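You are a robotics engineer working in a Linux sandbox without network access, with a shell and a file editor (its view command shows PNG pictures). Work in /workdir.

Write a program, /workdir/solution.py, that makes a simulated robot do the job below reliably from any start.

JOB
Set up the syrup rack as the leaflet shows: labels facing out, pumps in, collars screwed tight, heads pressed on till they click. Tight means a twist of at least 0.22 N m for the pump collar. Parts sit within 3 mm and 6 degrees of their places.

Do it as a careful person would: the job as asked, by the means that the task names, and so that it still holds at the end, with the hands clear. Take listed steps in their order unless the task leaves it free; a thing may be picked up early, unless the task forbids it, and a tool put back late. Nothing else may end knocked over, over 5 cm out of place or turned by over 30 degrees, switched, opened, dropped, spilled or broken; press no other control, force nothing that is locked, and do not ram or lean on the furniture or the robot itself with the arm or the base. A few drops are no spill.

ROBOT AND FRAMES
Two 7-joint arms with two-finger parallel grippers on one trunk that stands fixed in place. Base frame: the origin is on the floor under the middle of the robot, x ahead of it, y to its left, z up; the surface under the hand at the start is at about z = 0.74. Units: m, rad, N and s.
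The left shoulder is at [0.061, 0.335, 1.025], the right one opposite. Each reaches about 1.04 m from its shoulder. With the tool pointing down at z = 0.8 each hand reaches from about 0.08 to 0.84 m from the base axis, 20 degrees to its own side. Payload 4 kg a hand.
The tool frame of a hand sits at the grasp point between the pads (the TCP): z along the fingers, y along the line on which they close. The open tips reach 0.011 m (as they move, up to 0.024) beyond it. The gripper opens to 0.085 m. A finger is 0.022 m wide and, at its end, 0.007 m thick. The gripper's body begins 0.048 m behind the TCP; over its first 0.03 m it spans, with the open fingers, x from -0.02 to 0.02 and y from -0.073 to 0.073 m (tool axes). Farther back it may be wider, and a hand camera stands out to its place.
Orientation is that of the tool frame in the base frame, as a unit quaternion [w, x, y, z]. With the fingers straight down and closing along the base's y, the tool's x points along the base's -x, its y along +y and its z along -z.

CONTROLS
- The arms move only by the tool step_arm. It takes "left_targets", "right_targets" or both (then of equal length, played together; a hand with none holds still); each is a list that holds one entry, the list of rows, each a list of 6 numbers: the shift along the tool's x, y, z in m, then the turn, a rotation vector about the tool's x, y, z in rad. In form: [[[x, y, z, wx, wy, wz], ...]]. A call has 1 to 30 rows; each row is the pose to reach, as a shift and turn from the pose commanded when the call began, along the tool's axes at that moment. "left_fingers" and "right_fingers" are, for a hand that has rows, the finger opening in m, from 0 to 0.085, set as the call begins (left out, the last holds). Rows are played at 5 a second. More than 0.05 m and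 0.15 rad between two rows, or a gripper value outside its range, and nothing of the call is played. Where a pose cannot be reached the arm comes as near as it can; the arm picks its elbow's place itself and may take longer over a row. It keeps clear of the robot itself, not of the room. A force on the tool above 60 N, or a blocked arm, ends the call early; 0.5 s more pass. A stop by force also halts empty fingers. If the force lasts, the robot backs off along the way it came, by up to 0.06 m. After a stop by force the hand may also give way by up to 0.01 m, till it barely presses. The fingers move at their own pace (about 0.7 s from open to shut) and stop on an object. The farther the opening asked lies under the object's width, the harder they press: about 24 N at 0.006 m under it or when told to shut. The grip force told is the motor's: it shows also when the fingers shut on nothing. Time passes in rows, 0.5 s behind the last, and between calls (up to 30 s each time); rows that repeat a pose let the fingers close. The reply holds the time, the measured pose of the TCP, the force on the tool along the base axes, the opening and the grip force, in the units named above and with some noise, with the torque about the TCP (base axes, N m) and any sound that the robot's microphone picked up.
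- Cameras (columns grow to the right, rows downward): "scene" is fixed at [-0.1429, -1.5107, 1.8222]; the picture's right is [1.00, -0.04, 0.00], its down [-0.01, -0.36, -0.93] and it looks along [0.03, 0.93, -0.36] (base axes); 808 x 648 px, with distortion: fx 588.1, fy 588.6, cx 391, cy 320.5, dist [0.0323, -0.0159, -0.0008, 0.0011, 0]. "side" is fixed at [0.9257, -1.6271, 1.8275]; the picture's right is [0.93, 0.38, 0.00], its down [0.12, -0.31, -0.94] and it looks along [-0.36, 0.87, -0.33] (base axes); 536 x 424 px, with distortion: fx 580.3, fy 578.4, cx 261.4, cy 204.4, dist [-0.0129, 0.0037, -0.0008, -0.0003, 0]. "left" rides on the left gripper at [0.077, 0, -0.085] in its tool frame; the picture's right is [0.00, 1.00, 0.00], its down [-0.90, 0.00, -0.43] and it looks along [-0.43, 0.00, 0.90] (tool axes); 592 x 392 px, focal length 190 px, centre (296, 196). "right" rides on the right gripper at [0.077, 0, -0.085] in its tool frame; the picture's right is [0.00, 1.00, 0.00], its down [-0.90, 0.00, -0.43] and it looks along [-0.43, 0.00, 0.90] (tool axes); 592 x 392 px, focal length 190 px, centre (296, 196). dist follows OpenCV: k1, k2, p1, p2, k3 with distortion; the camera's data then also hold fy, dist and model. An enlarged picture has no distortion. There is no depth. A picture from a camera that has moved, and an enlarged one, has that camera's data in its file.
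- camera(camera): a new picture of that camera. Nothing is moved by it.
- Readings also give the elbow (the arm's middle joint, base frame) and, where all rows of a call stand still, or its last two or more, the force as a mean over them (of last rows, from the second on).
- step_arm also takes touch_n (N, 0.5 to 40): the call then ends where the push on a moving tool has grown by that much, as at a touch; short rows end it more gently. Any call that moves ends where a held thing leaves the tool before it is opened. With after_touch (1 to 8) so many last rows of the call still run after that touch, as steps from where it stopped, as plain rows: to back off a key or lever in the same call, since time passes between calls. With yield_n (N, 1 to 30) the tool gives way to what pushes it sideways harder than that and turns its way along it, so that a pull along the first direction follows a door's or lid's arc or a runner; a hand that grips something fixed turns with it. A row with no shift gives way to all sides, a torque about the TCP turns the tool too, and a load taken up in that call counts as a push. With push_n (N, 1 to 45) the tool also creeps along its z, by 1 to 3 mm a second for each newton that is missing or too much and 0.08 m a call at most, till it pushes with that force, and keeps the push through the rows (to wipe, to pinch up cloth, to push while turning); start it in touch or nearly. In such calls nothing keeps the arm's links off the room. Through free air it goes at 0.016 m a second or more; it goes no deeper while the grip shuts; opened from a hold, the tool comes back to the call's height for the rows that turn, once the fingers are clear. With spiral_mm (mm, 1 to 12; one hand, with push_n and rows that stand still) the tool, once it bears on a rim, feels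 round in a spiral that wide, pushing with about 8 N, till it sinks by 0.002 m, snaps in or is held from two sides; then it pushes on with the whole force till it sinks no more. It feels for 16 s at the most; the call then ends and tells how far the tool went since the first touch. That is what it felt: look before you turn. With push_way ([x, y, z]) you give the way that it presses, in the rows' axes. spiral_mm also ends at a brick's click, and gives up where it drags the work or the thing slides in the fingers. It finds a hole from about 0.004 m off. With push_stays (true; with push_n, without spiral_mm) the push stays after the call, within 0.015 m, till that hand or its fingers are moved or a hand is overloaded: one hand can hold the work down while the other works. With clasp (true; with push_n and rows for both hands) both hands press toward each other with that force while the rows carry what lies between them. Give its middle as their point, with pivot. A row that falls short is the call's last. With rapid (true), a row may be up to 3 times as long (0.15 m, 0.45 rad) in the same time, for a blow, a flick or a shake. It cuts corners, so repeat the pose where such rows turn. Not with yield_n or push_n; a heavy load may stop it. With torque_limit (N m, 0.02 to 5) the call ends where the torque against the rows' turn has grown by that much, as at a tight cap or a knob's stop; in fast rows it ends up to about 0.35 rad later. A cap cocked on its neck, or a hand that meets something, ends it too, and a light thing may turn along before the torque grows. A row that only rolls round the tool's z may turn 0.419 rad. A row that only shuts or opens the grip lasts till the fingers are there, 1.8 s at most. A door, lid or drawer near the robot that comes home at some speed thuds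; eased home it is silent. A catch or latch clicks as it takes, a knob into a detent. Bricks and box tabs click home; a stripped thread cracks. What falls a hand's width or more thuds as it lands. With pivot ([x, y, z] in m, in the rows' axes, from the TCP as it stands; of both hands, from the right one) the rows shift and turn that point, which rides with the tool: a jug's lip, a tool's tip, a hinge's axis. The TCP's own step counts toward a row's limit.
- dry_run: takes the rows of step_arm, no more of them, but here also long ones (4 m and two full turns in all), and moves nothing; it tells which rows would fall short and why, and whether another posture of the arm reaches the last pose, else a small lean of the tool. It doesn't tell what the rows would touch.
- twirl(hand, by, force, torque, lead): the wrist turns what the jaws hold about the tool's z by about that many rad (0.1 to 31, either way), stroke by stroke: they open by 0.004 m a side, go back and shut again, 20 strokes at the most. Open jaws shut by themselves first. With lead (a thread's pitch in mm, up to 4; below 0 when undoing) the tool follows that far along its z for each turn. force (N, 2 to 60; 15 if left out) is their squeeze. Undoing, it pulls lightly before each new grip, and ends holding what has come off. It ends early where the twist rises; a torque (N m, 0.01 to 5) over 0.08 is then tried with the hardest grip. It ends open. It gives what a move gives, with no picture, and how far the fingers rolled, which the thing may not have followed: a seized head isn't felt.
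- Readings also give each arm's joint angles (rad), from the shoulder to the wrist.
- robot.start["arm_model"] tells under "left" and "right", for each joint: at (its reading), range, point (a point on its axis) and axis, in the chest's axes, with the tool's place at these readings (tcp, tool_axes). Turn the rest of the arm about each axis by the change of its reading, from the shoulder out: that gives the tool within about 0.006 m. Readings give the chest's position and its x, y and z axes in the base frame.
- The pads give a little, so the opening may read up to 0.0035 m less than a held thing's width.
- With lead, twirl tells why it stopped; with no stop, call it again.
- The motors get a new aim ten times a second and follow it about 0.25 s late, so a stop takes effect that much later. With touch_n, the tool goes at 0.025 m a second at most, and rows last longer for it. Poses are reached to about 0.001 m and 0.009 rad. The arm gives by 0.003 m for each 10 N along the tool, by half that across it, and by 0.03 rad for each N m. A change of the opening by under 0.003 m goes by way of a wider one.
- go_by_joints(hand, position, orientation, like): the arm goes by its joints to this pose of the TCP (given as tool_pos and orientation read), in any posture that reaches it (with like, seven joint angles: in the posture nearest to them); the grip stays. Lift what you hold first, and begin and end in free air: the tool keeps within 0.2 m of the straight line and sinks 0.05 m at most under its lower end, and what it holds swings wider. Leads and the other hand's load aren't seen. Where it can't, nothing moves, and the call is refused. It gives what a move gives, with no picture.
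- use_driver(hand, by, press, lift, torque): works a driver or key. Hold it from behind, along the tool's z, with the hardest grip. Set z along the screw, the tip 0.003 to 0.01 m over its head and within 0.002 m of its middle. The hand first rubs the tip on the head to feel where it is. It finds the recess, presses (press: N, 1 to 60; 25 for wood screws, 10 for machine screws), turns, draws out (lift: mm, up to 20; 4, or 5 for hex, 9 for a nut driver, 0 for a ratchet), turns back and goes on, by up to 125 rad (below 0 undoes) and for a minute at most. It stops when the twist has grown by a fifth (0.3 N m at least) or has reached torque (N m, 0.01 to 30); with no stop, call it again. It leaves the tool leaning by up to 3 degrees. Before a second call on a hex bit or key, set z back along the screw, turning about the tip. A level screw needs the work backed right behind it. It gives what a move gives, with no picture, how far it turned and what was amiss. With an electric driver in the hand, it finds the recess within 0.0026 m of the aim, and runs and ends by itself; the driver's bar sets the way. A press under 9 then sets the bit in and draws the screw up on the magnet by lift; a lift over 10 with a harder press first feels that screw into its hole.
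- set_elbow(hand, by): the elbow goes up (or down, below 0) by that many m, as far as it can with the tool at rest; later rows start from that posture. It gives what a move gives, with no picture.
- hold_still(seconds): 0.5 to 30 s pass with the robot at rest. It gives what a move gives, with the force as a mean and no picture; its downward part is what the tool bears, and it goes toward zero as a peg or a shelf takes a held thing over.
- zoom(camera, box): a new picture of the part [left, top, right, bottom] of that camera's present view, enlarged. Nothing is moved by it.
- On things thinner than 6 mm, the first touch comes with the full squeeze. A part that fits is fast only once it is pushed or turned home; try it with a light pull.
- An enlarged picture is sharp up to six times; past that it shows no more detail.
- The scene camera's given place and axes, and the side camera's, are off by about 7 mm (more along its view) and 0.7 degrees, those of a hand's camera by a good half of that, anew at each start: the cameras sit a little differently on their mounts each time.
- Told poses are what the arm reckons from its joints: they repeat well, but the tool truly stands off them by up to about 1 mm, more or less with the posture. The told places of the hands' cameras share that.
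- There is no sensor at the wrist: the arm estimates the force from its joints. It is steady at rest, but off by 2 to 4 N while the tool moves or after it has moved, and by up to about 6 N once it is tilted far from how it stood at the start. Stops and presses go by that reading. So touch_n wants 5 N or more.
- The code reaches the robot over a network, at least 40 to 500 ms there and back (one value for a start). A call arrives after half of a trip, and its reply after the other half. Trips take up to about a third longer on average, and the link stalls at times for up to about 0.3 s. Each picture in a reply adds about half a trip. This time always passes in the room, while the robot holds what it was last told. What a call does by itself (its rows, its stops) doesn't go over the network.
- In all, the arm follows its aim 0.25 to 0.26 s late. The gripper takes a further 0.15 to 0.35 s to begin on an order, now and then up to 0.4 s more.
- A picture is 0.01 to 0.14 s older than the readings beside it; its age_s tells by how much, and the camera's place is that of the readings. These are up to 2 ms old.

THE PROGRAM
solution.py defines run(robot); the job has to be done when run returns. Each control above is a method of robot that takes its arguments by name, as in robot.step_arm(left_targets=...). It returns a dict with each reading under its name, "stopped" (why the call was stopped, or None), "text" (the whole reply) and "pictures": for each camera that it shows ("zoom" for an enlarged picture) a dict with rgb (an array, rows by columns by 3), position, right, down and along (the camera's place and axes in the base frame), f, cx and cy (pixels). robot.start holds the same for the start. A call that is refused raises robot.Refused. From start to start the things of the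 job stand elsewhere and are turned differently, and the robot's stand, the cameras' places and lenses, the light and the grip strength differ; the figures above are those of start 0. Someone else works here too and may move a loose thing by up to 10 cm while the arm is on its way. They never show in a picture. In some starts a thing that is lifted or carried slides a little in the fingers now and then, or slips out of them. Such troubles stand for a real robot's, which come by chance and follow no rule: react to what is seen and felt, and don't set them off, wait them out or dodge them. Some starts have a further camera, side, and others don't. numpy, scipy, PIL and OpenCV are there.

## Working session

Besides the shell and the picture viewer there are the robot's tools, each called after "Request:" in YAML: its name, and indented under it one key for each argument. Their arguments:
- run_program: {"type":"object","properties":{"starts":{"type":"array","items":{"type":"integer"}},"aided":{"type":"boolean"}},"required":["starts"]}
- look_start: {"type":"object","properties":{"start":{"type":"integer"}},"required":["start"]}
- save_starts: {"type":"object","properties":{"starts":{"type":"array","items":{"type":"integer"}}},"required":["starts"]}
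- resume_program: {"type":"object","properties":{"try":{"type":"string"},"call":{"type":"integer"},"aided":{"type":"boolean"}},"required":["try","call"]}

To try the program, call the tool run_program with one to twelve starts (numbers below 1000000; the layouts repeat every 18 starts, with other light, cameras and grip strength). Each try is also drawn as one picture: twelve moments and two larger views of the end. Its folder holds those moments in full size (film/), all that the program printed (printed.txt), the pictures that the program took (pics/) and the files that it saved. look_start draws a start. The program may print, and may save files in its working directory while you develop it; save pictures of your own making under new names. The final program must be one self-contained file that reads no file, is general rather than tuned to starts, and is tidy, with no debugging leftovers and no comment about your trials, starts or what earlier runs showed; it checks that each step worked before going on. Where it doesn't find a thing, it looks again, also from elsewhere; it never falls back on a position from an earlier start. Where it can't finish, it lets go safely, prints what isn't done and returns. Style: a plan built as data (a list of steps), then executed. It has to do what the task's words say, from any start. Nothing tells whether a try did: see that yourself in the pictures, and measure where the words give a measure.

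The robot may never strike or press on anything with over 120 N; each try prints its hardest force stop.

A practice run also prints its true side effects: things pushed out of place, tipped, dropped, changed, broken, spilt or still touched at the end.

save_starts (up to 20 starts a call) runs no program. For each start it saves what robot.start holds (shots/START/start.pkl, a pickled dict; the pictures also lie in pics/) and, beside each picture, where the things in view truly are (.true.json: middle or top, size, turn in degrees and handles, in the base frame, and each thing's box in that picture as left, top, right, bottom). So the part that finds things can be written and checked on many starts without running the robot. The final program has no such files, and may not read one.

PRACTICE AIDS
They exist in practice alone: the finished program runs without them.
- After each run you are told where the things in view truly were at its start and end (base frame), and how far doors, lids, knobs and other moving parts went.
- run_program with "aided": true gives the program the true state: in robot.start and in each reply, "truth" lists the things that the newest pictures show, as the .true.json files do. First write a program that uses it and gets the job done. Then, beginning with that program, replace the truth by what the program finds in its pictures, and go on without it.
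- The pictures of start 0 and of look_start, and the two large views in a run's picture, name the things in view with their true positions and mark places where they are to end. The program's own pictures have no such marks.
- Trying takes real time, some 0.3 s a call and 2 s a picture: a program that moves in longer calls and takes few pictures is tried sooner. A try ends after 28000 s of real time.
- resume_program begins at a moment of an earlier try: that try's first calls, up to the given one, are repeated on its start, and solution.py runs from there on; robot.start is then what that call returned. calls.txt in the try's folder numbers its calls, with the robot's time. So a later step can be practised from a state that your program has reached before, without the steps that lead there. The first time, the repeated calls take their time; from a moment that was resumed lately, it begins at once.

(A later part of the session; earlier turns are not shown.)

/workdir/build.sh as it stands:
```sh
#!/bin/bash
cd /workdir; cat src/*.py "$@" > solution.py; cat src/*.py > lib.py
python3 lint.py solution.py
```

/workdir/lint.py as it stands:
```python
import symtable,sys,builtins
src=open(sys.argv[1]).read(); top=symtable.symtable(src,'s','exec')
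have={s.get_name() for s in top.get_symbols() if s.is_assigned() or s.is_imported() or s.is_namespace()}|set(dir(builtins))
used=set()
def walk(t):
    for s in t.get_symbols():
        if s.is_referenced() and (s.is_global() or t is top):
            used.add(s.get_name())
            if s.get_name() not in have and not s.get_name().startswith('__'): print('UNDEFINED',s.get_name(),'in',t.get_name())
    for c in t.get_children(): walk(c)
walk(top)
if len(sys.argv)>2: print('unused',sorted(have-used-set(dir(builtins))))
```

Request:
run_program:
  starts: [118,119,120,121,122,124,133]
  aided: true

```text
start 118: the program ran to its end; ended at 220 s after 167 calls; force stops 0; side effects: none; picture: runs/026_start118/film.png
truly, at the start (base frame, m): caramel bottle middle [0.587, 0.297, 0.806], turned 177.0 degrees; pump stem middle [0.61, -0.265, 0.83], turned -90.0 degrees; caramel tag middle [0.485, -0.009, 0.763], turned -90.0 degrees; banana bottle middle [0.689, 0.296, 0.806], turned 33.0 degrees; pump stem middle [0.61, -0.325, 0.83], turned -90.0 degrees; banana tag middle [0.485, 0.147, 0.763], turned -90.0 degrees; cherry bottle middle [0.591, 0.422, 0.806], turned -48.0 degrees; pump stem middle [0.68, -0.265, 0.83], turned -90.0 degrees; cherry tag middle [0.485, -0.087, 0.763], turned -90.0 degrees; mint bottle middle [0.435, 0.225, 0.806], turned -126.0 degrees; pump stem middle [0.68, -0.325, 0.83], turned -90.0 degrees; mint tag middle [0.485, 0.069, 0.763], turned -90.0 degrees; pump collar middle [0.773, 0.411, 0.749], turned -165.0 degrees; pump head middle [0.379, -0.1, 0.752], turned 118.0 degrees; pump collar middle [0.365, 0.133, 0.749], turned -163.0 degrees; pump head middle [0.46, -0.333, 0.752], turned 60.0 degrees
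truly, at the end (base frame, m): caramel bottle middle [0.587, 0.297, 0.806], turned 177.0 degrees; pump stem middle [0.61, -0.265, 0.83], turned -90.0 degrees; caramel tag middle [0.485, -0.009, 0.763], turned -90.0 degrees; banana bottle middle [0.709, 0.045, 0.812], turned -90.0 degrees; pump stem middle [0.61, -0.325, 0.83], turned -90.0 degrees; banana tag middle [0.485, 0.147, 0.763], turned -90.0 degrees; cherry bottle middle [0.708, -0.045, 0.812], turned -90.0 degrees; pump stem middle [0.709, 0.045, 0.841], turned -86.0 degrees; cherry tag middle [0.485, -0.087, 0.763], turned -90.0 degrees; mint bottle middle [0.435, 0.225, 0.806], turned -126.0 degrees; pump stem middle [0.708, -0.046, 0.841], turned -52.0 degrees; mint tag middle [0.485, 0.069, 0.763], turned -90.0 degrees; pump collar middle [0.773, 0.411, 0.749], turned -165.0 degrees; pump head middle [0.379, -0.1, 0.752], turned 118.0 degrees; pump collar middle [0.365, 0.133, 0.749], turned -163.0 degrees; pump head middle [0.46, -0.333, 0.752], turned 60.0 degrees
bottle of the banana syrup: the bottle slipped straight down
stem of the banana syrup: the stem slipped out of the fingers
stem of the cherry syrup: the stem slipped out of the fingers
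The rack is set up.

start 119: the program ran to its end; ended at 243 s after 153 calls; force stops 0; side effects: none; picture: runs/026_start119/film.png
truly, at the start (base frame, m): caramel bottle middle [0.59, 0.318, 0.806], turned -48.0 degrees; pump stem middle [0.61, -0.165, 0.83], turned -90.0 degrees; caramel tag middle [0.485, 0.091, 0.763], turned -90.0 degrees; banana bottle middle [0.6, 0.528, 0.806], turned 35.0 degrees; pump stem middle [0.61, -0.225, 0.83], turned -90.0 degrees; banana tag middle [0.485, 0.247, 0.763], turned -90.0 degrees; cherry bottle middle [0.714, 0.42, 0.806], turned -15.0 degrees; pump stem middle [0.68, -0.165, 0.83], turned -90.0 degrees; cherry tag middle [0.485, 0.013, 0.763], turned -90.0 degrees; mint bottle middle [0.602, 0.414, 0.806], turned -109.0 degrees; pump stem middle [0.68, -0.225, 0.83], turned -90.0 degrees; mint tag middle [0.485, 0.169, 0.763], turned -90.0 degrees; pump collar middle [0.38, 0.23, 0.749], turned -89.0 degrees; pump head middle [0.394, 0.144, 0.752], turned 93.0 degrees; pump collar middle [0.557, 0.037, 0.749], turned -169.0 degrees; pump head middle [0.377, -0.036, 0.752], turned 23.0 degrees
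truly, at the end (base frame, m): caramel bottle middle [0.59, 0.318, 0.806], turned -48.0 degrees; pump stem middle [0.707, 0.055, 0.841], turned -55.0 degrees; caramel tag middle [0.485, 0.091, 0.763], turned -90.0 degrees; banana bottle middle [0.709, 0.145, 0.812], turned -90.0 degrees; pump stem middle [0.61, -0.225, 0.83], turned -90.0 degrees; banana tag middle [0.485, 0.247, 0.763], turned -90.0 degrees; cherry bottle middle [0.708, 0.055, 0.812], turned -90.0 degrees; pump stem middle [0.708, 0.144, 0.841], turned -79.0 degrees; cherry tag middle [0.485, 0.013, 0.763], turned -90.0 degrees; mint bottle middle [0.602, 0.414, 0.806], turned -109.0 degrees; pump stem middle [0.68, -0.225, 0.83], turned -90.0 degrees; mint tag middle [0.485, 0.169, 0.763], turned -90.0 degrees; pump collar middle [0.38, 0.23, 0.749], turned -89.0 degrees; pump head middle [0.394, 0.144, 0.752], turned 93.0 degrees; pump collar middle [0.557, 0.037, 0.749], turned -169.0 degrees; pump head middle [0.377, -0.036, 0.752], turned 23.0 degrees
stem of the banana syrup: the stem slipped out of the fingers
stem of the cherry syrup: the stem slipped out of the fingers
The rack is set up.

start 120: the program ran to its end; ended at 251 s after 155 calls; force stops 0; side effects: none; picture: runs/026_start120/film.png
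truly, at the start (base frame, m): caramel bottle middle [0.537, 0.279, 0.806], turned 66.0 degrees; pump stem middle [0.61, -0.215, 0.83], turned -90.0 degrees; caramel tag middle [0.485, 0.041, 0.763], turned -90.0 degrees; banana bottle middle [0.703, 0.328, 0.806], turned -137.0 degrees; pump stem middle [0.61, -0.275, 0.83], turned -90.0 degrees; banana tag middle [0.485, 0.197, 0.763], turned -90.0 degrees; cherry bottle middle [0.486, 0.401, 0.806], turned -153.0 degrees; pump stem middle [0.68, -0.215, 0.83], turned -90.0 degrees; cherry tag middle [0.485, -0.037, 0.763], turned -90.0 degrees; mint bottle middle [0.718, 0.465, 0.806], turned -150.0 degrees; pump stem middle [0.68, -0.275, 0.83], turned -90.0 degrees; mint tag middle [0.485, 0.119, 0.763], turned -90.0 degrees; pump collar middle [0.331, 0.233, 0.749], turned -4.0 degrees; pump head middle [0.429, -0.147, 0.752], turned -61.0 degrees; pump collar middle [0.555, -0.131, 0.749], turned 70.0 degrees; pump head middle [0.525, -0.263, 0.752], turned -116.0 degrees
truly, at the end (base frame, m): caramel bottle middle [0.537, 0.279, 0.806], turned 66.0 degrees; pump stem middle [0.61, -0.215, 0.83], turned -90.0 degrees; caramel tag middle [0.485, 0.041, 0.763], turned -90.0 degrees; banana bottle middle [0.708, 0.095, 0.812], turned -89.0 degrees; pump stem middle [0.61, -0.275, 0.83], turned -90.0 degrees; banana tag middle [0.485, 0.197, 0.763], turned -90.0 degrees; cherry bottle middle [0.708, 0.005, 0.812], turned -91.0 degrees; pump stem middle [0.708, 0.095, 0.841], turned -144.0 degrees; cherry tag middle [0.485, -0.037, 0.763], turned -90.0 degrees; mint bottle middle [0.718, 0.465, 0.806], turned -150.0 degrees; pump stem middle [0.707, 0.005, 0.841], turned -80.0 degrees; mint tag middle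 [0.485, 0.119, 0.763], turned -90.0 degrees; pump collar middle [0.331, 0.233, 0.749], turned -4.0 degrees; pump head middle [0.429, -0.147, 0.752], turned -61.0 degrees; pump collar middle [0.555, -0.131, 0.749], turned 70.0 degrees; pump head middle [0.525, -0.263, 0.752], turned -116.0 degrees
stem of the banana syrup: the stem slipped out of the fingers
stem of the cherry syrup: the stem slipped out of the fingers
The rack is set up.

start 121: the program ran to its end; ended at 219 s after 161 calls; force stops 0; side effects: none; picture: runs/026_start121/film.png
truly, at the start (base frame, m): caramel bottle middle [0.514, 0.304, 0.806], turned 74.0 degrees; pump stem middle [0.66, -0.265, 0.83], turned -90.0 degrees; caramel tag middle [0.535, -0.009, 0.763], turned -90.0 degrees; banana bottle middle [0.709, 0.329, 0.806], turned 70.0 degrees; pump stem middle [0.66, -0.325, 0.83], turned -90.0 degrees; banana tag middle [0.535, 0.147, 0.763], turned -90.0 degrees; cherry bottle middle [0.523, 0.433, 0.806], turned 154.0 degrees; pump stem middle [0.73, -0.265, 0.83], turned -90.0 degrees; cherry tag middle [0.535, -0.087, 0.763], turned -90.0 degrees; mint bottle middle [0.611, 0.233, 0.806], turned 81.0 degrees; pump stem middle [0.73, -0.325, 0.83], turned -90.0 degrees; mint tag middle [0.535, 0.069, 0.763], turned -90.0 degrees; pump collar middle [0.619, 0.056, 0.749], turned 167.0 degrees; pump head middle [0.609, -0.031, 0.752], turned 21.0 degrees; pump collar middle [0.842, 0.265, 0.749], turned -40.0 degrees; pump head middle [0.452, -0.075, 0.752], turned -23.0 degrees
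truly, at the end (base frame, m): caramel bottle middle [0.514, 0.304, 0.806], turned 74.0 degrees; pump stem middle [0.759, 0.044, 0.841], turned -79.0 degrees; caramel tag middle [0.535, -0.009, 0.763], turned -90.0 degrees; banana bottle middle [0.759, 0.045, 0.812], turned -90.0 degrees; pump stem middle [0.66, -0.325, 0.83], turned -90.0 degrees; banana tag middle [0.535, 0.147, 0.763], turned -90.0 degrees; cherry bottle middle [0.758, -0.046, 0.812], turned -90.0 degrees; pump stem middle [0.758, -0.045, 0.841], turned -82.0 degrees; cherry tag middle [0.535, -0.087, 0.763], turned -90.0 degrees; mint bottle middle [0.611, 0.233, 0.806], turned 81.0 degrees; pump stem middle [0.73, -0.325, 0.83], turned -90.0 degrees; mint tag middle [0.535, 0.069, 0.763], turned -90.0 degrees; pump collar middle [0.619, 0.056, 0.749], turned 167.0 degrees; pump head middle [0.609, -0.031, 0.752], turned 21.0 degrees; pump collar middle [0.842, 0.265, 0.749], turned -40.0 degrees; pump head middle [0.452, -0.075, 0.752], turned -23.0 degrees
stem of the banana syrup: the stem slipped out of the fingers
stem of the cherry syrup: the stem slipped out of the fingers
The rack is set up.

start 122: the program ran to its end; ended at 249 s after 155 calls; force stops 0; side effects: none; picture: runs/026_start122/film.png
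truly, at the start (base frame, m): caramel bottle middle [0.636, 0.383, 0.806], turned -128.0 degrees; pump stem middle [0.66, -0.215, 0.83], turned -90.0 degrees; caramel tag middle [0.535, 0.041, 0.763], turned -90.0 degrees; banana bottle middle [0.598, 0.199, 0.806], turned 121.0 degrees; pump stem middle [0.66, -0.275, 0.83], turned -90.0 degrees; banana tag middle [0.535, 0.197, 0.763], turned -90.0 degrees; cherry bottle middle [0.77, 0.542, 0.806], turned -120.0 degrees; pump stem middle [0.73, -0.215, 0.83], turned -90.0 degrees; cherry tag middle [0.535, -0.037, 0.763], turned -90.0 degrees; mint bottle middle [0.629, 0.108, 0.806], turned -42.0 degrees; pump stem middle [0.73, -0.275, 0.83], turned -90.0 degrees; mint tag middle [0.535, 0.119, 0.763], turned -90.0 degrees; pump collar middle [0.879, 0.33, 0.749], turned -161.0 degrees; pump head middle [0.6, -0.251, 0.752], turned -5.0 degrees; pump collar middle [0.429, 0.099, 0.749], turned 105.0 degrees; pump head middle [0.611, 0.013, 0.752], turned -121.0 degrees
truly, at the end (base frame, m): caramel bottle middle [0.636, 0.383, 0.806], turned -128.0 degrees; pump stem middle [0.758, 0.096, 0.841], turned -130.0 degrees; caramel tag middle [0.535, 0.041, 0.763], turned -90.0 degrees; banana bottle middle [0.757, 0.096, 0.812], turned -90.0 degrees; pump stem middle [0.759, 0.004, 0.841], turned -68.0 degrees; banana tag middle [0.535, 0.197, 0.763], turned -90.0 degrees; cherry bottle middle [0.758, 0.004, 0.812], turned -90.0 degrees; pump stem middle [0.73, -0.215, 0.83], turned -90.0 degrees; cherry tag middle [0.535, -0.037, 0.763], turned -90.0 degrees; mint bottle middle [0.629, 0.108, 0.806], turned -42.0 degrees; pump stem middle [0.73, -0.275, 0.83], turned -90.0 degrees; mint tag middle [0.535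, 0.119, 0.763], turned -90.0 degrees; pump collar middle [0.879, 0.33, 0.749], turned -161.0 degrees; pump head middle [0.6, -0.251, 0.752], turned -5.0 degrees; pump collar middle [0.429, 0.099, 0.749], turned 105.0 degrees; pump head middle [0.611, 0.013, 0.752], turned -121.0 degrees
stem of the banana syrup: the stem slipped out of the fingers
stem of the cherry syrup: the stem slipped out of the fingers
The rack is set up.

start 124: the program ran to its end; ended at 225 s after 155 calls; force stops 0; side effects: none; picture: runs/026_start124/film.png
truly, at the start (base frame, m): caramel bottle middle [0.456, 0.118, 0.806], turned 114.0 degrees; pump stem middle [0.66, -0.265, 0.83], turned -90.0 degrees; caramel tag middle [0.535, -0.009, 0.763], turned -90.0 degrees; banana bottle middle [0.44, 0.226, 0.806], turned 49.0 degrees; pump stem middle [0.66, -0.325, 0.83], turned -90.0 degrees; banana tag middle [0.535, 0.147, 0.763], turned -90.0 degrees; cherry bottle middle [0.675, 0.35, 0.806], turned 36.0 degrees; pump stem middle [0.73, -0.265, 0.83], turned -90.0 degrees; cherry tag middle [0.535, -0.087, 0.763], turned -90.0 degrees; mint bottle middle [0.846, 0.47, 0.806], turned -80.0 degrees; pump stem middle [0.73, -0.325, 0.83], turned -90.0 degrees; mint tag middle [0.535, 0.069, 0.763], turned -90.0 degrees; pump collar middle [0.701, 0.269, 0.749], turned -24.0 degrees; pump head middle [0.592, 0.218, 0.752], turned 11.0 degrees; pump collar middle [0.616, -0.043, 0.749], turned 128.0 degrees; pump head middle [0.464, -0.164, 0.752], turned 20.0 degrees
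truly, at the end (base frame, m): caramel bottle middle [0.456, 0.118, 0.806], turned 114.0 degrees; pump stem middle [0.758, 0.045, 0.841], turned -58.0 degrees; caramel tag middle [0.535, -0.009, 0.763], turned -90.0 degrees; banana bottle middle [0.757, 0.045, 0.812], turned -90.0 degrees; pump stem middle [0.66, -0.325, 0.83], turned -90.0 degrees; banana tag middle [0.535, 0.147, 0.763], turned -90.0 degrees; cherry bottle middle [0.757, -0.045, 0.812], turned -90.0 degrees; pump stem middle [0.758, -0.044, 0.841], turned -77.0 degrees; cherry tag middle [0.535, -0.087, 0.763], turned -90.0 degrees; mint bottle middle [0.846, 0.47, 0.806], turned -80.0 degrees; pump stem middle [0.73, -0.325, 0.83], turned -90.0 degrees; mint tag middle [0.535, 0.069, 0.763], turned -90.0 degrees; pump collar middle [0.701, 0.269, 0.749], turned -24.0 degrees; pump head middle [0.592, 0.218, 0.752], turned 11.0 degrees; pump collar middle [0.616, -0.043, 0.749], turned 128.0 degrees; pump head middle [0.464, -0.164, 0.752], turned 20.0 degrees
stem of the banana syrup: the stem slipped out of the fingers
stem of the cherry syrup: the stem slipped out of the fingers
The rack is set up.

start 133: the program ran to its end; ended at 248 s after 151 calls; force stops 0; side effects: none; picture: runs/026_start133/film.png
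truly, at the start (base frame, m): caramel bottle middle [0.404, 0.102, 0.806], turned -109.0 degrees; pump stem middle [0.66, -0.265, 0.83], turned -90.0 degrees; caramel tag middle [0.535, -0.009, 0.763], turned -90.0 degrees; banana bottle middle [0.548, 0.329, 0.806], turned 104.0 degrees; pump stem middle [0.66, -0.325, 0.83], turned -90.0 degrees; banana tag middle [0.535, 0.147, 0.763], turned -90.0 degrees; cherry bottle middle [0.61, 0.089, 0.806], turned -55.0 degrees; pump stem middle [0.73, -0.265, 0.83], turned -90.0 degrees; cherry tag middle [0.535, -0.087, 0.763], turned -90.0 degrees; mint bottle middle [0.657, 0.249, 0.806], turned 141.0 degrees; pump stem middle [0.73, -0.325, 0.83], turned -90.0 degrees; mint tag middle [0.535, 0.069, 0.763], turned -90.0 degrees; pump collar middle [0.824, 0.375, 0.749], turned -60.0 degrees; pump head middle [0.608, -0.014, 0.752], turned 57.0 degrees; pump collar middle [0.424, -0.083, 0.749], turned 99.0 degrees; pump head middle [0.39, -0.255, 0.752], turned 152.0 degrees
truly, at the end (base frame, m): caramel bottle middle [0.404, 0.102, 0.806], turned -109.0 degrees; pump stem middle [0.66, -0.265, 0.83], turned -90.0 degrees; caramel tag middle [0.535, -0.009, 0.763], turned -90.0 degrees; banana bottle middle [0.759, 0.045, 0.812], turned -90.0 degrees; pump stem middle [0.66, -0.325, 0.83], turned -90.0 degrees; banana tag middle [0.535, 0.147, 0.763], turned -90.0 degrees; cherry bottle middle [0.759, -0.044, 0.812], turned -90.0 degrees; pump stem middle [0.759, -0.043, 0.841], turned -78.0 degrees; cherry tag middle [0.535, -0.087, 0.763], turned -90.0 degrees; mint bottle middle [0.657, 0.249, 0.806], turned 141.0 degrees; pump stem middle [0.758, 0.046, 0.841], turned -98.0 degrees; mint tag middle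 [0.535, 0.069, 0.763], turned -90.0 degrees; pump collar middle [0.824, 0.375, 0.749], turned -60.0 degrees; pump head middle [0.608, -0.014, 0.752], turned 57.0 degrees; pump collar middle [0.424, -0.083, 0.749], turned 99.0 degrees; pump head middle [0.39, -0.255, 0.752], turned 152.0 degrees
stem of the banana syrup: the stem slipped out of the fingers
stem of the cherry syrup: the stem slipped out of the fingers
The rack is set up.
```

```bash
cd /workdir && grep -h "ADD" runs/026_*/log.txt | grep -o "t[0-9.]*)" | tr '\n' ' '; ./build.sh; python3 lint.py solution.py u; awk 'length>120' solution.py | wc -l; wc -l solution.py; cp solution.py sol_027.py
```

```text
t35.3) t0.0) t0.0) t22.2) t24.1) t18.7) t21.1) t43.6) t26.8) t31.1) t43.6) t41.5) t28.6) t0.0) unused ['run']
0
2274 solution.py
```

Request:
run_program:
  starts: [180,181,182,183,184,185,186,187,188,189,190,191]

```text
start 180: the program ran to its end; ended at 953 s after 634 calls; force stops 0; side effects: none; picture: runs/027_start180/film.png
truly, at the start (base frame, m): caramel bottle middle [0.712, 0.585, 0.806], turned -175.0 degrees; pump stem middle [0.66, -0.115, 0.83], turned -90.0 degrees; caramel tag middle [0.535, 0.141, 0.763], turned -90.0 degrees; banana bottle middle [0.858, 0.468, 0.806], turned 149.0 degrees; pump stem middle [0.66, -0.175, 0.83], turned -90.0 degrees; banana tag middle [0.535, 0.297, 0.763], turned -90.0 degrees; cherry bottle middle [0.398, 0.319, 0.806], turned -97.0 degrees; pump stem middle [0.73, -0.115, 0.83], turned -90.0 degrees; cherry tag middle [0.535, 0.063, 0.763], turned -90.0 degrees; mint bottle middle [0.488, 0.455, 0.806], turned 166.0 degrees; pump stem middle [0.73, -0.175, 0.83], turned -90.0 degrees; mint tag middle [0.535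, 0.219, 0.763], turned -90.0 degrees; pump collar middle [0.837, 0.39, 0.749], turned -109.0 degrees; pump head middle [0.652, 0.389, 0.752], turned 173.0 degrees; pump collar middle [0.714, 0.484, 0.749], turned 175.0 degrees; pump head middle [0.588, 0.281, 0.752], turned -160.0 degrees
truly, at the end (base frame, m): caramel bottle middle [0.758, 0.285, 0.812], turned -90.0 degrees; pump stem middle [0.758, 0.104, 0.841], turned -91.0 degrees; caramel tag middle [0.698, 0.285, 0.781], turned -90.0 degrees; banana bottle middle [0.758, 0.196, 0.812], turned -90.0 degrees; pump stem middle [0.759, 0.014, 0.841], turned -92.0 degrees; banana tag middle [0.698, 0.195, 0.781], turned -90.0 degrees; cherry bottle middle [0.758, 0.105, 0.812], turned -91.0 degrees; pump stem middle [0.759, 0.285, 0.841], turned -93.0 degrees; cherry tag middle [0.698, 0.105, 0.781], turned -90.0 degrees; mint bottle middle [0.758, 0.015, 0.812], turned -90.0 degrees; pump stem middle [0.759, 0.195, 0.841], turned -89.0 degrees; mint tag middle [0.698, 0.015, 0.781], turned -90.0 degrees; pump collar middle [0.758, 0.285, 0.875], turned -125.0 degrees; pump head middle [0.744, 0.014, 0.925], turned -89.0 degrees; pump collar middle [0.758, 0.196, 0.875], turned 159.0 degrees; pump head middle [0.744, 0.104, 0.925], turned -90.0 degrees
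head of the mint syrup: the head is askew
The rack is set up.

start 181: the program ran to its end; ended at 1021 s after 640 calls; force stops 0; side effects: none; picture: runs/027_start181/film.png
truly, at the start (base frame, m): caramel bottle middle [0.698, 0.345, 0.806], turned 13.0 degrees; pump stem middle [0.66, -0.215, 0.83], turned -90.0 degrees; caramel tag middle [0.535, 0.041, 0.763], turned -90.0 degrees; banana bottle middle [0.553, 0.454, 0.806], turned -39.0 degrees; pump stem middle [0.66, -0.275, 0.83], turned -90.0 degrees; banana tag middle [0.535, 0.197, 0.763], turned -90.0 degrees; cherry bottle middle [0.695, 0.442, 0.806], turned -47.0 degrees; pump stem middle [0.73, -0.215, 0.83], turned -90.0 degrees; cherry tag middle [0.535, -0.037, 0.763], turned -90.0 degrees; mint bottle middle [0.444, 0.083, 0.806], turned -165.0 degrees; pump stem middle [0.73, -0.275, 0.83], turned -90.0 degrees; mint tag middle [0.535, 0.119, 0.763], turned -90.0 degrees; pump collar middle [0.58, 0.28, 0.749], turned 102.0 degrees; pump head middle [0.598, 0.149, 0.752], turned -179.0 degrees; pump collar middle [0.592, -0.092, 0.749], turned 173.0 degrees; pump head middle [0.843, -0.291, 0.752], turned 154.0 degrees
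truly, at the end (base frame, m): caramel bottle middle [0.758, 0.186, 0.812], turned -91.0 degrees; pump stem middle [0.758, 0.186, 0.841], turned -92.0 degrees; caramel tag middle [0.698, 0.186, 0.781], turned -90.0 degrees; banana bottle middle [0.758, 0.095, 0.812], turned -88.0 degrees; pump stem middle [0.758, 0.005, 0.841], turned -90.0 degrees; banana tag middle [0.698, 0.096, 0.781], turned -90.0 degrees; cherry bottle middle [0.759, 0.005, 0.812], turned -90.0 degrees; pump stem middle [0.758, 0.096, 0.841], turned -80.0 degrees; cherry tag middle [0.698, 0.006, 0.781], turned -90.0 degrees; mint bottle middle [0.758, -0.085, 0.812], turned -92.0 degrees; pump stem middle [0.757, -0.084, 0.841], turned -93.0 degrees; mint tag middle [0.698, -0.085, 0.781], turned -90.0 degrees; pump collar middle [0.759, 0.005, 0.875], turned 74.0 degrees; pump head middle [0.743, 0.186, 0.926], turned -90.0 degrees; pump collar middle [0.758, 0.095, 0.875], turned 155.0 degrees; pump head middle [0.865, -0.361, 0.752], turned 139.0 degrees
head of the caramel syrup: the head was not gripped
head of the banana syrup: the head is askew
head of the cherry syrup: left hand out of reach, approached as far as the arm can
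head of the cherry syrup: the head is askew
Not done: head of the mint syrup

start 182: the program ran to its end; ended at 1228 s after 731 calls; force stops 0; side effects: none; picture: runs/027_start182/film.png
truly, at the start (base frame, m): caramel bottle middle [0.401, 0.189, 0.806], turned -82.0 degrees; pump stem middle [0.61, -0.265, 0.83], turned -90.0 degrees; caramel tag middle [0.485, -0.009, 0.763], turned -90.0 degrees; banana bottle middle [0.743, 0.46, 0.806], turned -10.0 degrees; pump stem middle [0.61, -0.325, 0.83], turned -90.0 degrees; banana tag middle [0.485, 0.147, 0.763], turned -90.0 degrees; cherry bottle middle [0.829, 0.316, 0.806], turned 94.0 degrees; pump stem middle [0.68, -0.265, 0.83], turned -90.0 degrees; cherry tag middle [0.485, -0.087, 0.763], turned -90.0 degrees; mint bottle middle [0.385, 0.33, 0.806], turned -18.0 degrees; pump stem middle [0.68, -0.325, 0.83], turned -90.0 degrees; mint tag middle [0.485, 0.069, 0.763], turned -90.0 degrees; pump collar middle [0.714, 0.321, 0.749], turned -171.0 degrees; pump head middle [0.587, -0.032, 0.752], turned 147.0 degrees; pump collar middle [0.552, 0.162, 0.749], turned 119.0 degrees; pump head middle [0.554, -0.116, 0.752], turned -33.0 degrees
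truly, at the end (base frame, m): caramel bottle middle [0.708, 0.135, 0.812], turned -91.0 degrees; pump stem middle [0.707, -0.045, 0.841], turned -72.0 degrees; caramel tag middle [0.648, 0.135, 0.781], turned -90.0 degrees; banana bottle middle [0.708, 0.045, 0.812], turned -91.0 degrees; pump stem middle [0.707, -0.135, 0.841], turned -92.0 degrees; banana tag middle [0.648, 0.045, 0.781], turned -90.0 degrees; cherry bottle middle [0.708, -0.045, 0.812], turned -91.0 degrees; pump stem middle [0.709, 0.045, 0.841], turned -93.0 degrees; cherry tag middle [0.648, -0.045, 0.781], turned -90.0 degrees; mint bottle middle [0.708, -0.135, 0.812], turned 89.0 degrees; pump stem middle [0.708, 0.135, 0.841], turned -83.0 degrees; mint tag middle [0.648, -0.135, 0.781], turned -90.0 degrees; pump collar middle [0.708, 0.135, 0.875], turned 162.0 degrees; pump head middle [0.693, -0.045, 0.925], turned -90.0 degrees; pump collar middle [0.708, -0.045, 0.875], turned 92.0 degrees; pump head middle [0.694, 0.135, 0.925], turned -90.0 degrees
stem of the caramel syrup: the stem is not where it was seen
head of the mint syrup: the head is not where it was seen
The rack is set up.

start 183: the program ran to its end; ended at 1029 s after 682 calls; force stops 0; side effects: none; picture: runs/027_start183/film.png
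truly, at the start (base frame, m): caramel bottle middle [0.598, 0.271, 0.806], turned -148.0 degrees; pump stem middle [0.66, -0.215, 0.83], turned -90.0 degrees; caramel tag middle [0.535, 0.041, 0.763], turned -90.0 degrees; banana bottle middle [0.954, 0.352, 0.806], turned -61.0 degrees; pump stem middle [0.66, -0.275, 0.83], turned -90.0 degrees; banana tag middle [0.535, 0.197, 0.763], turned -90.0 degrees; cherry bottle middle [0.717, 0.461, 0.806], turned 126.0 degrees; pump stem middle [0.73, -0.215, 0.83], turned -90.0 degrees; cherry tag middle [0.535, -0.037, 0.763], turned -90.0 degrees; mint bottle middle [0.649, 0.162, 0.806], turned -111.0 degrees; pump stem middle [0.73, -0.275, 0.83], turned -90.0 degrees; mint tag middle [0.535, 0.119, 0.763], turned -90.0 degrees; pump collar middle [0.747, 0.307, 0.749], turned 130.0 degrees; pump head middle [0.566, -0.284, 0.752], turned 81.0 degrees; pump collar middle [0.586, 0.384, 0.749], turned 126.0 degrees; pump head middle [0.445, 0.002, 0.752], turned 176.0 degrees
truly, at the end (base frame, m): caramel bottle middle [0.758, 0.185, 0.812], turned -90.0 degrees; pump stem middle [0.758, 0.185, 0.841], turned -91.0 degrees; caramel tag middle [0.698, 0.185, 0.781], turned -90.0 degrees; banana bottle middle [0.758, 0.094, 0.812], turned -90.0 degrees; pump stem middle [0.757, 0.005, 0.841], turned -88.0 degrees; banana tag middle [0.698, 0.095, 0.781], turned -90.0 degrees; cherry bottle middle [0.758, 0.005, 0.812], turned -91.0 degrees; pump stem middle [0.759, 0.095, 0.841], turned -93.0 degrees; cherry tag middle [0.698, 0.005, 0.781], turned -90.0 degrees; mint bottle middle [0.758, -0.085, 0.812], turned -91.0 degrees; pump stem middle [0.757, -0.086, 0.841], turned -92.0 degrees; mint tag middle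 [0.698, -0.085, 0.781], turned -90.0 degrees; pump collar middle [0.758, 0.185, 0.875], turned 110.0 degrees; pump head middle [0.743, -0.086, 0.925], turned -90.0 degrees; pump collar middle [0.758, 0.005, 0.875], turned 64.0 degrees; pump head middle [0.743, 0.005, 0.925], turned -90.0 degrees
head of the caramel syrup: the head is askew
The rack is set up.

start 184: the program ran to its end; ended at 1200 s after 624 calls; force stops 0; side effects: none; picture: runs/027_start184/film.png
truly, at the start (base frame, m): caramel bottle middle [0.726, 0.345, 0.806], turned 62.0 degrees; pump stem middle [0.66, -0.265, 0.83], turned -90.0 degrees; caramel tag middle [0.535, -0.009, 0.763], turned -90.0 degrees; banana bottle middle [0.818, 0.26, 0.806], turned -85.0 degrees; pump stem middle [0.66, -0.325, 0.83], turned -90.0 degrees; banana tag middle [0.535, 0.147, 0.763], turned -90.0 degrees; cherry bottle middle [0.496, 0.314, 0.806], turned 156.0 degrees; pump stem middle [0.73, -0.265, 0.83], turned -90.0 degrees; cherry tag middle [0.535, -0.087, 0.763], turned -90.0 degrees; mint bottle middle [0.466, 0.226, 0.806], turned 102.0 degrees; pump stem middle [0.73, -0.325, 0.83], turned -90.0 degrees; mint tag middle [0.535, 0.069, 0.763], turned -90.0 degrees; pump collar middle [0.605, 0.003, 0.749], turned 0.0 degrees; pump head middle [0.626, -0.138, 0.752], turned 78.0 degrees; pump collar middle [0.475, -0.052, 0.749], turned -165.0 degrees; pump head middle [0.582, -0.208, 0.752], turned -76.0 degrees
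truly, at the end (base frame, m): caramel bottle middle [0.758, 0.135, 0.812], turned -90.0 degrees; pump stem middle [0.759, 0.135, 0.841], turned -81.0 degrees; caramel tag middle [0.698, 0.135, 0.781], turned -90.0 degrees; banana bottle middle [0.758, 0.044, 0.812], turned -90.0 degrees; pump stem middle [0.758, -0.135, 0.841], turned -93.0 degrees; banana tag middle [0.698, 0.045, 0.781], turned -90.0 degrees; cherry bottle middle [0.758, -0.045, 0.812], turned -90.0 degrees; pump stem middle [0.758, -0.045, 0.841], turned -86.0 degrees; cherry tag middle [0.698, -0.045, 0.781], turned -90.0 degrees; mint bottle middle [0.758, -0.135, 0.812], turned -91.0 degrees; pump stem middle [0.758, 0.044, 0.841], turned -100.0 degrees; mint tag middle [0.698, -0.135, 0.781], turned -90.0 degrees; pump collar middle [0.758, 0.135, 0.875], turned -9.0 degrees; pump head middle [0.744, -0.044, 0.925], turned -91.0 degrees; pump collar middle [0.758, -0.045, 0.875], turned -172.0 degrees; pump head middle [0.745, 0.136, 0.925], turned -90.0 degrees
The rack is set up.

start 185: the program ran to its end; ended at 1066 s after 628 calls; force stops 0; side effects: none; picture: runs/027_start185/film.png
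truly, at the start (base frame, m): caramel bottle middle [0.684, 0.403, 0.806], turned 43.0 degrees; pump stem middle [0.61, -0.215, 0.83], turned -90.0 degrees; caramel tag middle [0.485, 0.041, 0.763], turned -90.0 degrees; banana bottle middle [0.462, 0.46, 0.806], turned -47.0 degrees; pump stem middle [0.61, -0.275, 0.83], turned -90.0 degrees; banana tag middle [0.485, 0.197, 0.763], turned -90.0 degrees; cherry bottle middle [0.508, 0.36, 0.806], turned 27.0 degrees; pump stem middle [0.68, -0.215, 0.83], turned -90.0 degrees; cherry tag middle [0.485, -0.037, 0.763], turned -90.0 degrees; mint bottle middle [0.754, 0.314, 0.806], turned -25.0 degrees; pump stem middle [0.68, -0.275, 0.83], turned -90.0 degrees; mint tag middle [0.485, 0.119, 0.763], turned -90.0 degrees; pump collar middle [0.409, 0.187, 0.749], turned 81.0 degrees; pump head middle [0.564, 0.024, 0.752], turned 178.0 degrees; pump collar middle [0.537, 0.12, 0.749], turned -157.0 degrees; pump head middle [0.427, 0.117, 0.752], turned -7.0 degrees
truly, at the end (base frame, m): caramel bottle middle [0.708, 0.185, 0.812], turned -91.0 degrees; pump stem middle [0.708, 0.185, 0.841], turned -90.0 degrees; caramel tag middle [0.648, 0.185, 0.781], turned -90.0 degrees; banana bottle middle [0.708, 0.095, 0.812], turned -90.0 degrees; pump stem middle [0.707, 0.004, 0.841], turned -91.0 degrees; banana tag middle [0.648, 0.095, 0.781], turned -90.0 degrees; cherry bottle middle [0.707, 0.004, 0.812], turned -90.0 degrees; pump stem middle [0.708, 0.095, 0.841], turned -91.0 degrees; cherry tag middle [0.648, 0.005, 0.781], turned -90.0 degrees; mint bottle middle [0.708, -0.085, 0.812], turned -91.0 degrees; pump stem middle [0.707, -0.085, 0.841], turned -95.0 degrees; mint tag middle [0.648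, -0.085, 0.781], turned -90.0 degrees; pump collar middle [0.708, -0.085, 0.875], turned 12.0 degrees; pump head middle [0.694, 0.185, 0.925], turned -90.0 degrees; pump collar middle [0.707, 0.004, 0.875], turned -175.0 degrees; pump head middle [0.694, 0.095, 0.925], turned -89.0 degrees
The rack is set up.

start 186: the program ran to its end; ended at 1117 s after 654 calls; force stops 0; side effects: none; picture: runs/027_start186/film.png
truly, at the start (base frame, m): caramel bottle middle [0.585, 0.41, 0.806], turned -175.0 degrees; pump stem middle [0.66, -0.115, 0.83], turned -90.0 degrees; caramel tag middle [0.535, 0.141, 0.763], turned -90.0 degrees; banana bottle middle [0.701, 0.455, 0.806], turned -53.0 degrees; pump stem middle [0.66, -0.175, 0.83], turned -90.0 degrees; banana tag middle [0.535, 0.297, 0.763], turned -90.0 degrees; cherry bottle middle [0.423, 0.257, 0.806], turned 88.0 degrees; pump stem middle [0.73, -0.115, 0.83], turned -90.0 degrees; cherry tag middle [0.535, 0.063, 0.763], turned -90.0 degrees; mint bottle middle [0.821, 0.52, 0.806], turned 110.0 degrees; pump stem middle [0.73, -0.175, 0.83], turned -90.0 degrees; mint tag middle [0.535, 0.219, 0.763], turned -90.0 degrees; pump collar middle [0.791, 0.397, 0.749], turned -134.0 degrees; pump head middle [0.578, -0.039, 0.752], turned 58.0 degrees; pump collar middle [0.49, -0.047, 0.749], turned -39.0 degrees; pump head middle [0.878, -0.146, 0.752], turned 51.0 degrees
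truly, at the end (base frame, m): caramel bottle middle [0.758, 0.286, 0.812], turned -90.0 degrees; pump stem middle [0.758, 0.105, 0.841], turned -93.0 degrees; caramel tag middle [0.698, 0.285, 0.781], turned -90.0 degrees; banana bottle middle [0.758, 0.195, 0.812], turned -90.0 degrees; pump stem middle [0.758, 0.015, 0.841], turned -94.0 degrees; banana tag middle [0.698, 0.196, 0.781], turned -90.0 degrees; cherry bottle middle [0.758, 0.106, 0.812], turned -90.0 degrees; pump stem middle [0.758, 0.286, 0.841], turned -72.0 degrees; cherry tag middle [0.698, 0.105, 0.781], turned -90.0 degrees; mint bottle middle [0.758, 0.015, 0.812], turned -90.0 degrees; pump stem middle [0.758, 0.194, 0.841], turned -91.0 degrees; mint tag middle [0.698, 0.015, 0.781], turned -90.0 degrees; pump collar middle [0.758, 0.286, 0.875], turned -149.0 degrees; pump head middle [0.744, 0.105, 0.926], turned -90.0 degrees; pump collar middle [0.758, 0.106, 0.875], turned -64.0 degrees; pump head middle [0.744, 0.015, 0.925], turned -89.0 degrees
The rack is set up.

start 187: the program ran to its end; ended at 1253 s after 721 calls; force stops 0; side effects: none; picture: runs/027_start187/film.png
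truly, at the start (base frame, m): caramel bottle middle [0.404, 0.102, 0.806], turned -109.0 degrees; pump stem middle [0.66, -0.265, 0.83], turned -90.0 degrees; caramel tag middle [0.535, -0.009, 0.763], turned -90.0 degrees; banana bottle middle [0.548, 0.329, 0.806], turned 104.0 degrees; pump stem middle [0.66, -0.325, 0.83], turned -90.0 degrees; banana tag middle [0.535, 0.147, 0.763], turned -90.0 degrees; cherry bottle middle [0.61, 0.089, 0.806], turned -55.0 degrees; pump stem middle [0.73, -0.265, 0.83], turned -90.0 degrees; cherry tag middle [0.535, -0.087, 0.763], turned -90.0 degrees; mint bottle middle [0.657, 0.249, 0.806], turned 141.0 degrees; pump stem middle [0.73, -0.325, 0.83], turned -90.0 degrees; mint tag middle [0.535, 0.069, 0.763], turned -90.0 degrees; pump collar middle [0.824, 0.375, 0.749], turned -60.0 degrees; pump head middle [0.608, -0.014, 0.752], turned 57.0 degrees; pump collar middle [0.424, -0.083, 0.749], turned 99.0 degrees; pump head middle [0.39, -0.255, 0.752], turned 152.0 degrees
truly, at the end (base frame, m): caramel bottle middle [0.758, 0.135, 0.812], turned -91.0 degrees; pump stem middle [0.758, -0.044, 0.841], turned -92.0 degrees; caramel tag middle [0.698, 0.135, 0.781], turned -90.0 degrees; banana bottle middle [0.758, 0.045, 0.812], turned -91.0 degrees; pump stem middle [0.757, -0.135, 0.841], turned -93.0 degrees; banana tag middle [0.698, 0.045, 0.781], turned -90.0 degrees; cherry bottle middle [0.758, -0.044, 0.812], turned -90.0 degrees; pump stem middle [0.758, 0.045, 0.841], turned -92.0 degrees; cherry tag middle [0.698, -0.045, 0.781], turned -90.0 degrees; mint bottle middle [0.758, -0.135, 0.812], turned -91.0 degrees; pump stem middle [0.758, 0.135, 0.841], turned -90.0 degrees; mint tag middle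 [0.698, -0.135, 0.781], turned -90.0 degrees; pump collar middle [0.758, 0.135, 0.875], turned -77.0 degrees; pump head middle [0.743, -0.044, 0.925], turned -90.0 degrees; pump collar middle [0.758, 0.045, 0.875], turned 64.0 degrees; pump head middle [0.744, 0.045, 0.925], turned -90.0 degrees
bottle of the banana syrup: the bottle does not go in
The rack is set up.

start 188: the program ran to its end; ended at 1009 s after 630 calls; force stops 0; side effects: none; picture: runs/027_start188/film.png
truly, at the start (base frame, m): caramel bottle middle [0.311, -0.017, 0.806], turned -67.0 degrees; pump stem middle [0.61, -0.415, 0.83], turned -90.0 degrees; caramel tag middle [0.485, -0.159, 0.763], turned -90.0 degrees; banana bottle middle [0.707, 0.147, 0.806], turned 171.0 degrees; pump stem middle [0.61, -0.475, 0.83], turned -90.0 degrees; banana tag middle [0.485, -0.003, 0.763], turned -90.0 degrees; cherry bottle middle [0.425, 0.245, 0.806], turned 135.0 degrees; pump stem middle [0.68, -0.415, 0.83], turned -90.0 degrees; cherry tag middle [0.485, -0.237, 0.763], turned -90.0 degrees; mint bottle middle [0.621, 0.16, 0.806], turned 177.0 degrees; pump stem middle [0.68, -0.475, 0.83], turned -90.0 degrees; mint tag middle [0.485, -0.081, 0.763], turned -90.0 degrees; pump collar middle [0.808, 0.289, 0.749], turned 18.0 degrees; pump head middle [0.427, -0.31, 0.752], turned -73.0 degrees; pump collar middle [0.705, 0.335, 0.749], turned -121.0 degrees; pump head middle [0.553, -0.103, 0.752], turned 7.0 degrees
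truly, at the end (base frame, m): caramel bottle middle [0.708, -0.015, 0.812], turned -90.0 degrees; pump stem middle [0.708, -0.194, 0.841], turned -94.0 degrees; caramel tag middle [0.648, -0.014, 0.781], turned -90.0 degrees; banana bottle middle [0.708, -0.105, 0.812], turned -91.0 degrees; pump stem middle [0.708, -0.284, 0.841], turned -92.0 degrees; banana tag middle [0.648, -0.105, 0.781], turned -89.0 degrees; cherry bottle middle [0.708, -0.195, 0.812], turned -91.0 degrees; pump stem middle [0.709, -0.014, 0.841], turned -92.0 degrees; cherry tag middle [0.648, -0.195, 0.781], turned -90.0 degrees; mint bottle middle [0.708, -0.285, 0.812], turned -91.0 degrees; pump stem middle [0.708, -0.104, 0.841], turned -86.0 degrees; mint tag middle [0.648, -0.284, 0.781], turned -90.0 degrees; pump collar middle [0.708, -0.105, 0.875], turned -4.0 degrees; pump head middle [0.694, -0.194, 0.925], turned -90.0 degrees; pump collar middle [0.708, -0.285, 0.875], turned -145.0 degrees; pump head middle [0.694, -0.015, 0.925], turned -90.0 degrees
The rack is set up.

start 189: the program ran to its end; ended at 1274 s after 726 calls; force stops 0; side effects: none; picture: runs/027_start189/film.png
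truly, at the start (base frame, m): caramel bottle middle [0.642, 0.359, 0.806], turned 164.0 degrees; pump stem middle [0.66, -0.265, 0.83], turned -90.0 degrees; caramel tag middle [0.535, -0.009, 0.763], turned -90.0 degrees; banana bottle middle [0.739, 0.436, 0.806], turned -121.0 degrees; pump stem middle [0.66, -0.325, 0.83], turned -90.0 degrees; banana tag middle [0.535, 0.147, 0.763], turned -90.0 degrees; cherry bottle middle [0.723, 0.276, 0.806], turned 47.0 degrees; pump stem middle [0.73, -0.265, 0.83], turned -90.0 degrees; cherry tag middle [0.535, -0.087, 0.763], turned -90.0 degrees; mint bottle middle [0.482, 0.241, 0.806], turned 174.0 degrees; pump stem middle [0.73, -0.325, 0.83], turned -90.0 degrees; mint tag middle [0.535, 0.069, 0.763], turned -90.0 degrees; pump collar middle [0.814, 0.314, 0.749], turned 52.0 degrees; pump head middle [0.662, -0.071, 0.752], turned -10.0 degrees; pump collar middle [0.433, -0.023, 0.749], turned -24.0 degrees; pump head middle [0.628, 0.012, 0.752], turned 163.0 degrees
truly, at the end (base frame, m): caramel bottle middle [0.758, 0.135, 0.812], turned -91.0 degrees; pump stem middle [0.757, 0.136, 0.841], turned -92.0 degrees; caramel tag middle [0.698, 0.135, 0.781], turned -90.0 degrees; banana bottle middle [0.758, 0.046, 0.812], turned -90.0 degrees; pump stem middle [0.758, -0.135, 0.841], turned -91.0 degrees; banana tag middle [0.698, 0.045, 0.781], turned -90.0 degrees; cherry bottle middle [0.758, -0.045, 0.812], turned -91.0 degrees; pump stem middle [0.758, -0.045, 0.841], turned -89.0 degrees; cherry tag middle [0.698, -0.045, 0.781], turned -90.0 degrees; mint bottle middle [0.758, -0.134, 0.812], turned -90.0 degrees; pump stem middle [0.758, 0.046, 0.841], turned -91.0 degrees; mint tag middle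 [0.698, -0.135, 0.781], turned -90.0 degrees; pump collar middle [0.758, 0.135, 0.875], turned 41.0 degrees; pump head middle [0.744, -0.045, 0.925], turned -90.0 degrees; pump collar middle [0.758, -0.134, 0.875], turned -42.0 degrees; pump head middle [0.744, 0.046, 0.925], turned -90.0 degrees
bottle of the caramel syrup: the bottle slipped straight down
bottle of the mint syrup: the bottle slipped straight down
head of the caramel syrup: the head is askew
The rack is set up.

start 190: the program ran to its end; ended at 969 s after 620 calls; force stops 0; side effects: none; picture: runs/027_start190/film.png
truly, at the start (base frame, m): caramel bottle middle [0.587, 0.297, 0.806], turned 177.0 degrees; pump stem middle [0.61, -0.265, 0.83], turned -90.0 degrees; caramel tag middle [0.485, -0.009, 0.763], turned -90.0 degrees; banana bottle middle [0.689, 0.296, 0.806], turned 33.0 degrees; pump stem middle [0.61, -0.325, 0.83], turned -90.0 degrees; banana tag middle [0.485, 0.147, 0.763], turned -90.0 degrees; cherry bottle middle [0.591, 0.422, 0.806], turned -48.0 degrees; pump stem middle [0.68, -0.265, 0.83], turned -90.0 degrees; cherry tag middle [0.485, -0.087, 0.763], turned -90.0 degrees; mint bottle middle [0.435, 0.225, 0.806], turned -126.0 degrees; pump stem middle [0.68, -0.325, 0.83], turned -90.0 degrees; mint tag middle [0.485, 0.069, 0.763], turned -90.0 degrees; pump collar middle [0.773, 0.411, 0.749], turned -165.0 degrees; pump head middle [0.379, -0.1, 0.752], turned 118.0 degrees; pump collar middle [0.365, 0.133, 0.749], turned -163.0 degrees; pump head middle [0.46, -0.333, 0.752], turned 60.0 degrees
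truly, at the end (base frame, m): caramel bottle middle [0.708, 0.136, 0.812], turned -90.0 degrees; pump stem middle [0.708, 0.135, 0.841], turned -93.0 degrees; caramel tag middle [0.648, 0.135, 0.781], turned -90.0 degrees; banana bottle middle [0.708, 0.045, 0.812], turned -90.0 degrees; pump stem middle [0.708, -0.044, 0.841], turned -91.0 degrees; banana tag middle [0.648, 0.045, 0.781], turned -90.0 degrees; cherry bottle middle [0.708, -0.045, 0.812], turned -90.0 degrees; pump stem middle [0.707, 0.045, 0.841], turned -91.0 degrees; cherry tag middle [0.648, -0.044, 0.781], turned -90.0 degrees; mint bottle middle [0.708, -0.135, 0.812], turned -90.0 degrees; pump stem middle [0.709, -0.135, 0.841], turned -106.0 degrees; mint tag middle [0.648, -0.135, 0.781], turned -90.0 degrees; pump collar middle [0.708, 0.045, 0.875], turned 164.0 degrees; pump head middle [0.694, -0.136, 0.925], turned -89.0 degrees; pump collar middle [0.708, -0.135, 0.875], turned 172.0 degrees; pump head middle [0.694, -0.045, 0.925], turned -89.0 degrees
The rack is set up.

start 191: the program ran to its end; ended at 953 s after 637 calls; force stops 0; side effects: none; picture: runs/027_start191/film.png
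truly, at the start (base frame, m): caramel bottle middle [0.59, 0.318, 0.806], turned -48.0 degrees; pump stem middle [0.61, -0.165, 0.83], turned -90.0 degrees; caramel tag middle [0.485, 0.091, 0.763], turned -90.0 degrees; banana bottle middle [0.6, 0.528, 0.806], turned 35.0 degrees; pump stem middle [0.61, -0.225, 0.83], turned -90.0 degrees; banana tag middle [0.485, 0.247, 0.763], turned -90.0 degrees; cherry bottle middle [0.714, 0.42, 0.806], turned -15.0 degrees; pump stem middle [0.68, -0.165, 0.83], turned -90.0 degrees; cherry tag middle [0.485, 0.013, 0.763], turned -90.0 degrees; mint bottle middle [0.602, 0.414, 0.806], turned -109.0 degrees; pump stem middle [0.68, -0.225, 0.83], turned -90.0 degrees; mint tag middle [0.485, 0.169, 0.763], turned -90.0 degrees; pump collar middle [0.38, 0.23, 0.749], turned -89.0 degrees; pump head middle [0.394, 0.144, 0.752], turned 93.0 degrees; pump collar middle [0.557, 0.037, 0.749], turned -169.0 degrees; pump head middle [0.377, -0.036, 0.752], turned 23.0 degrees
truly, at the end (base frame, m): caramel bottle middle [0.708, 0.235, 0.812], turned -90.0 degrees; pump stem middle [0.709, 0.144, 0.841], turned -92.0 degrees; caramel tag middle [0.648, 0.235, 0.781], turned -90.0 degrees; banana bottle middle [0.708, 0.145, 0.812], turned -90.0 degrees; pump stem middle [0.708, -0.035, 0.841], turned -94.0 degrees; banana tag middle [0.648, 0.145, 0.781], turned -90.0 degrees; cherry bottle middle [0.708, 0.055, 0.812], turned -91.0 degrees; pump stem middle [0.708, 0.235, 0.841], turned -80.0 degrees; cherry tag middle [0.648, 0.055, 0.781], turned -90.0 degrees; mint bottle middle [0.708, -0.035, 0.812], turned -90.0 degrees; pump stem middle [0.707, 0.055, 0.841], turned -94.0 degrees; mint tag middle [0.648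, -0.035, 0.781], turned -90.0 degrees; pump collar middle [0.708, -0.035, 0.875], turned -104.0 degrees; pump head middle [0.694, -0.035, 0.925], turned -91.0 degrees; pump collar middle [0.708, 0.145, 0.875], turned 176.0 degrees; pump head middle [0.693, 0.055, 0.926], turned -89.0 degrees
head of the cherry syrup: the head is not where it was seen
The rack is set up.
```

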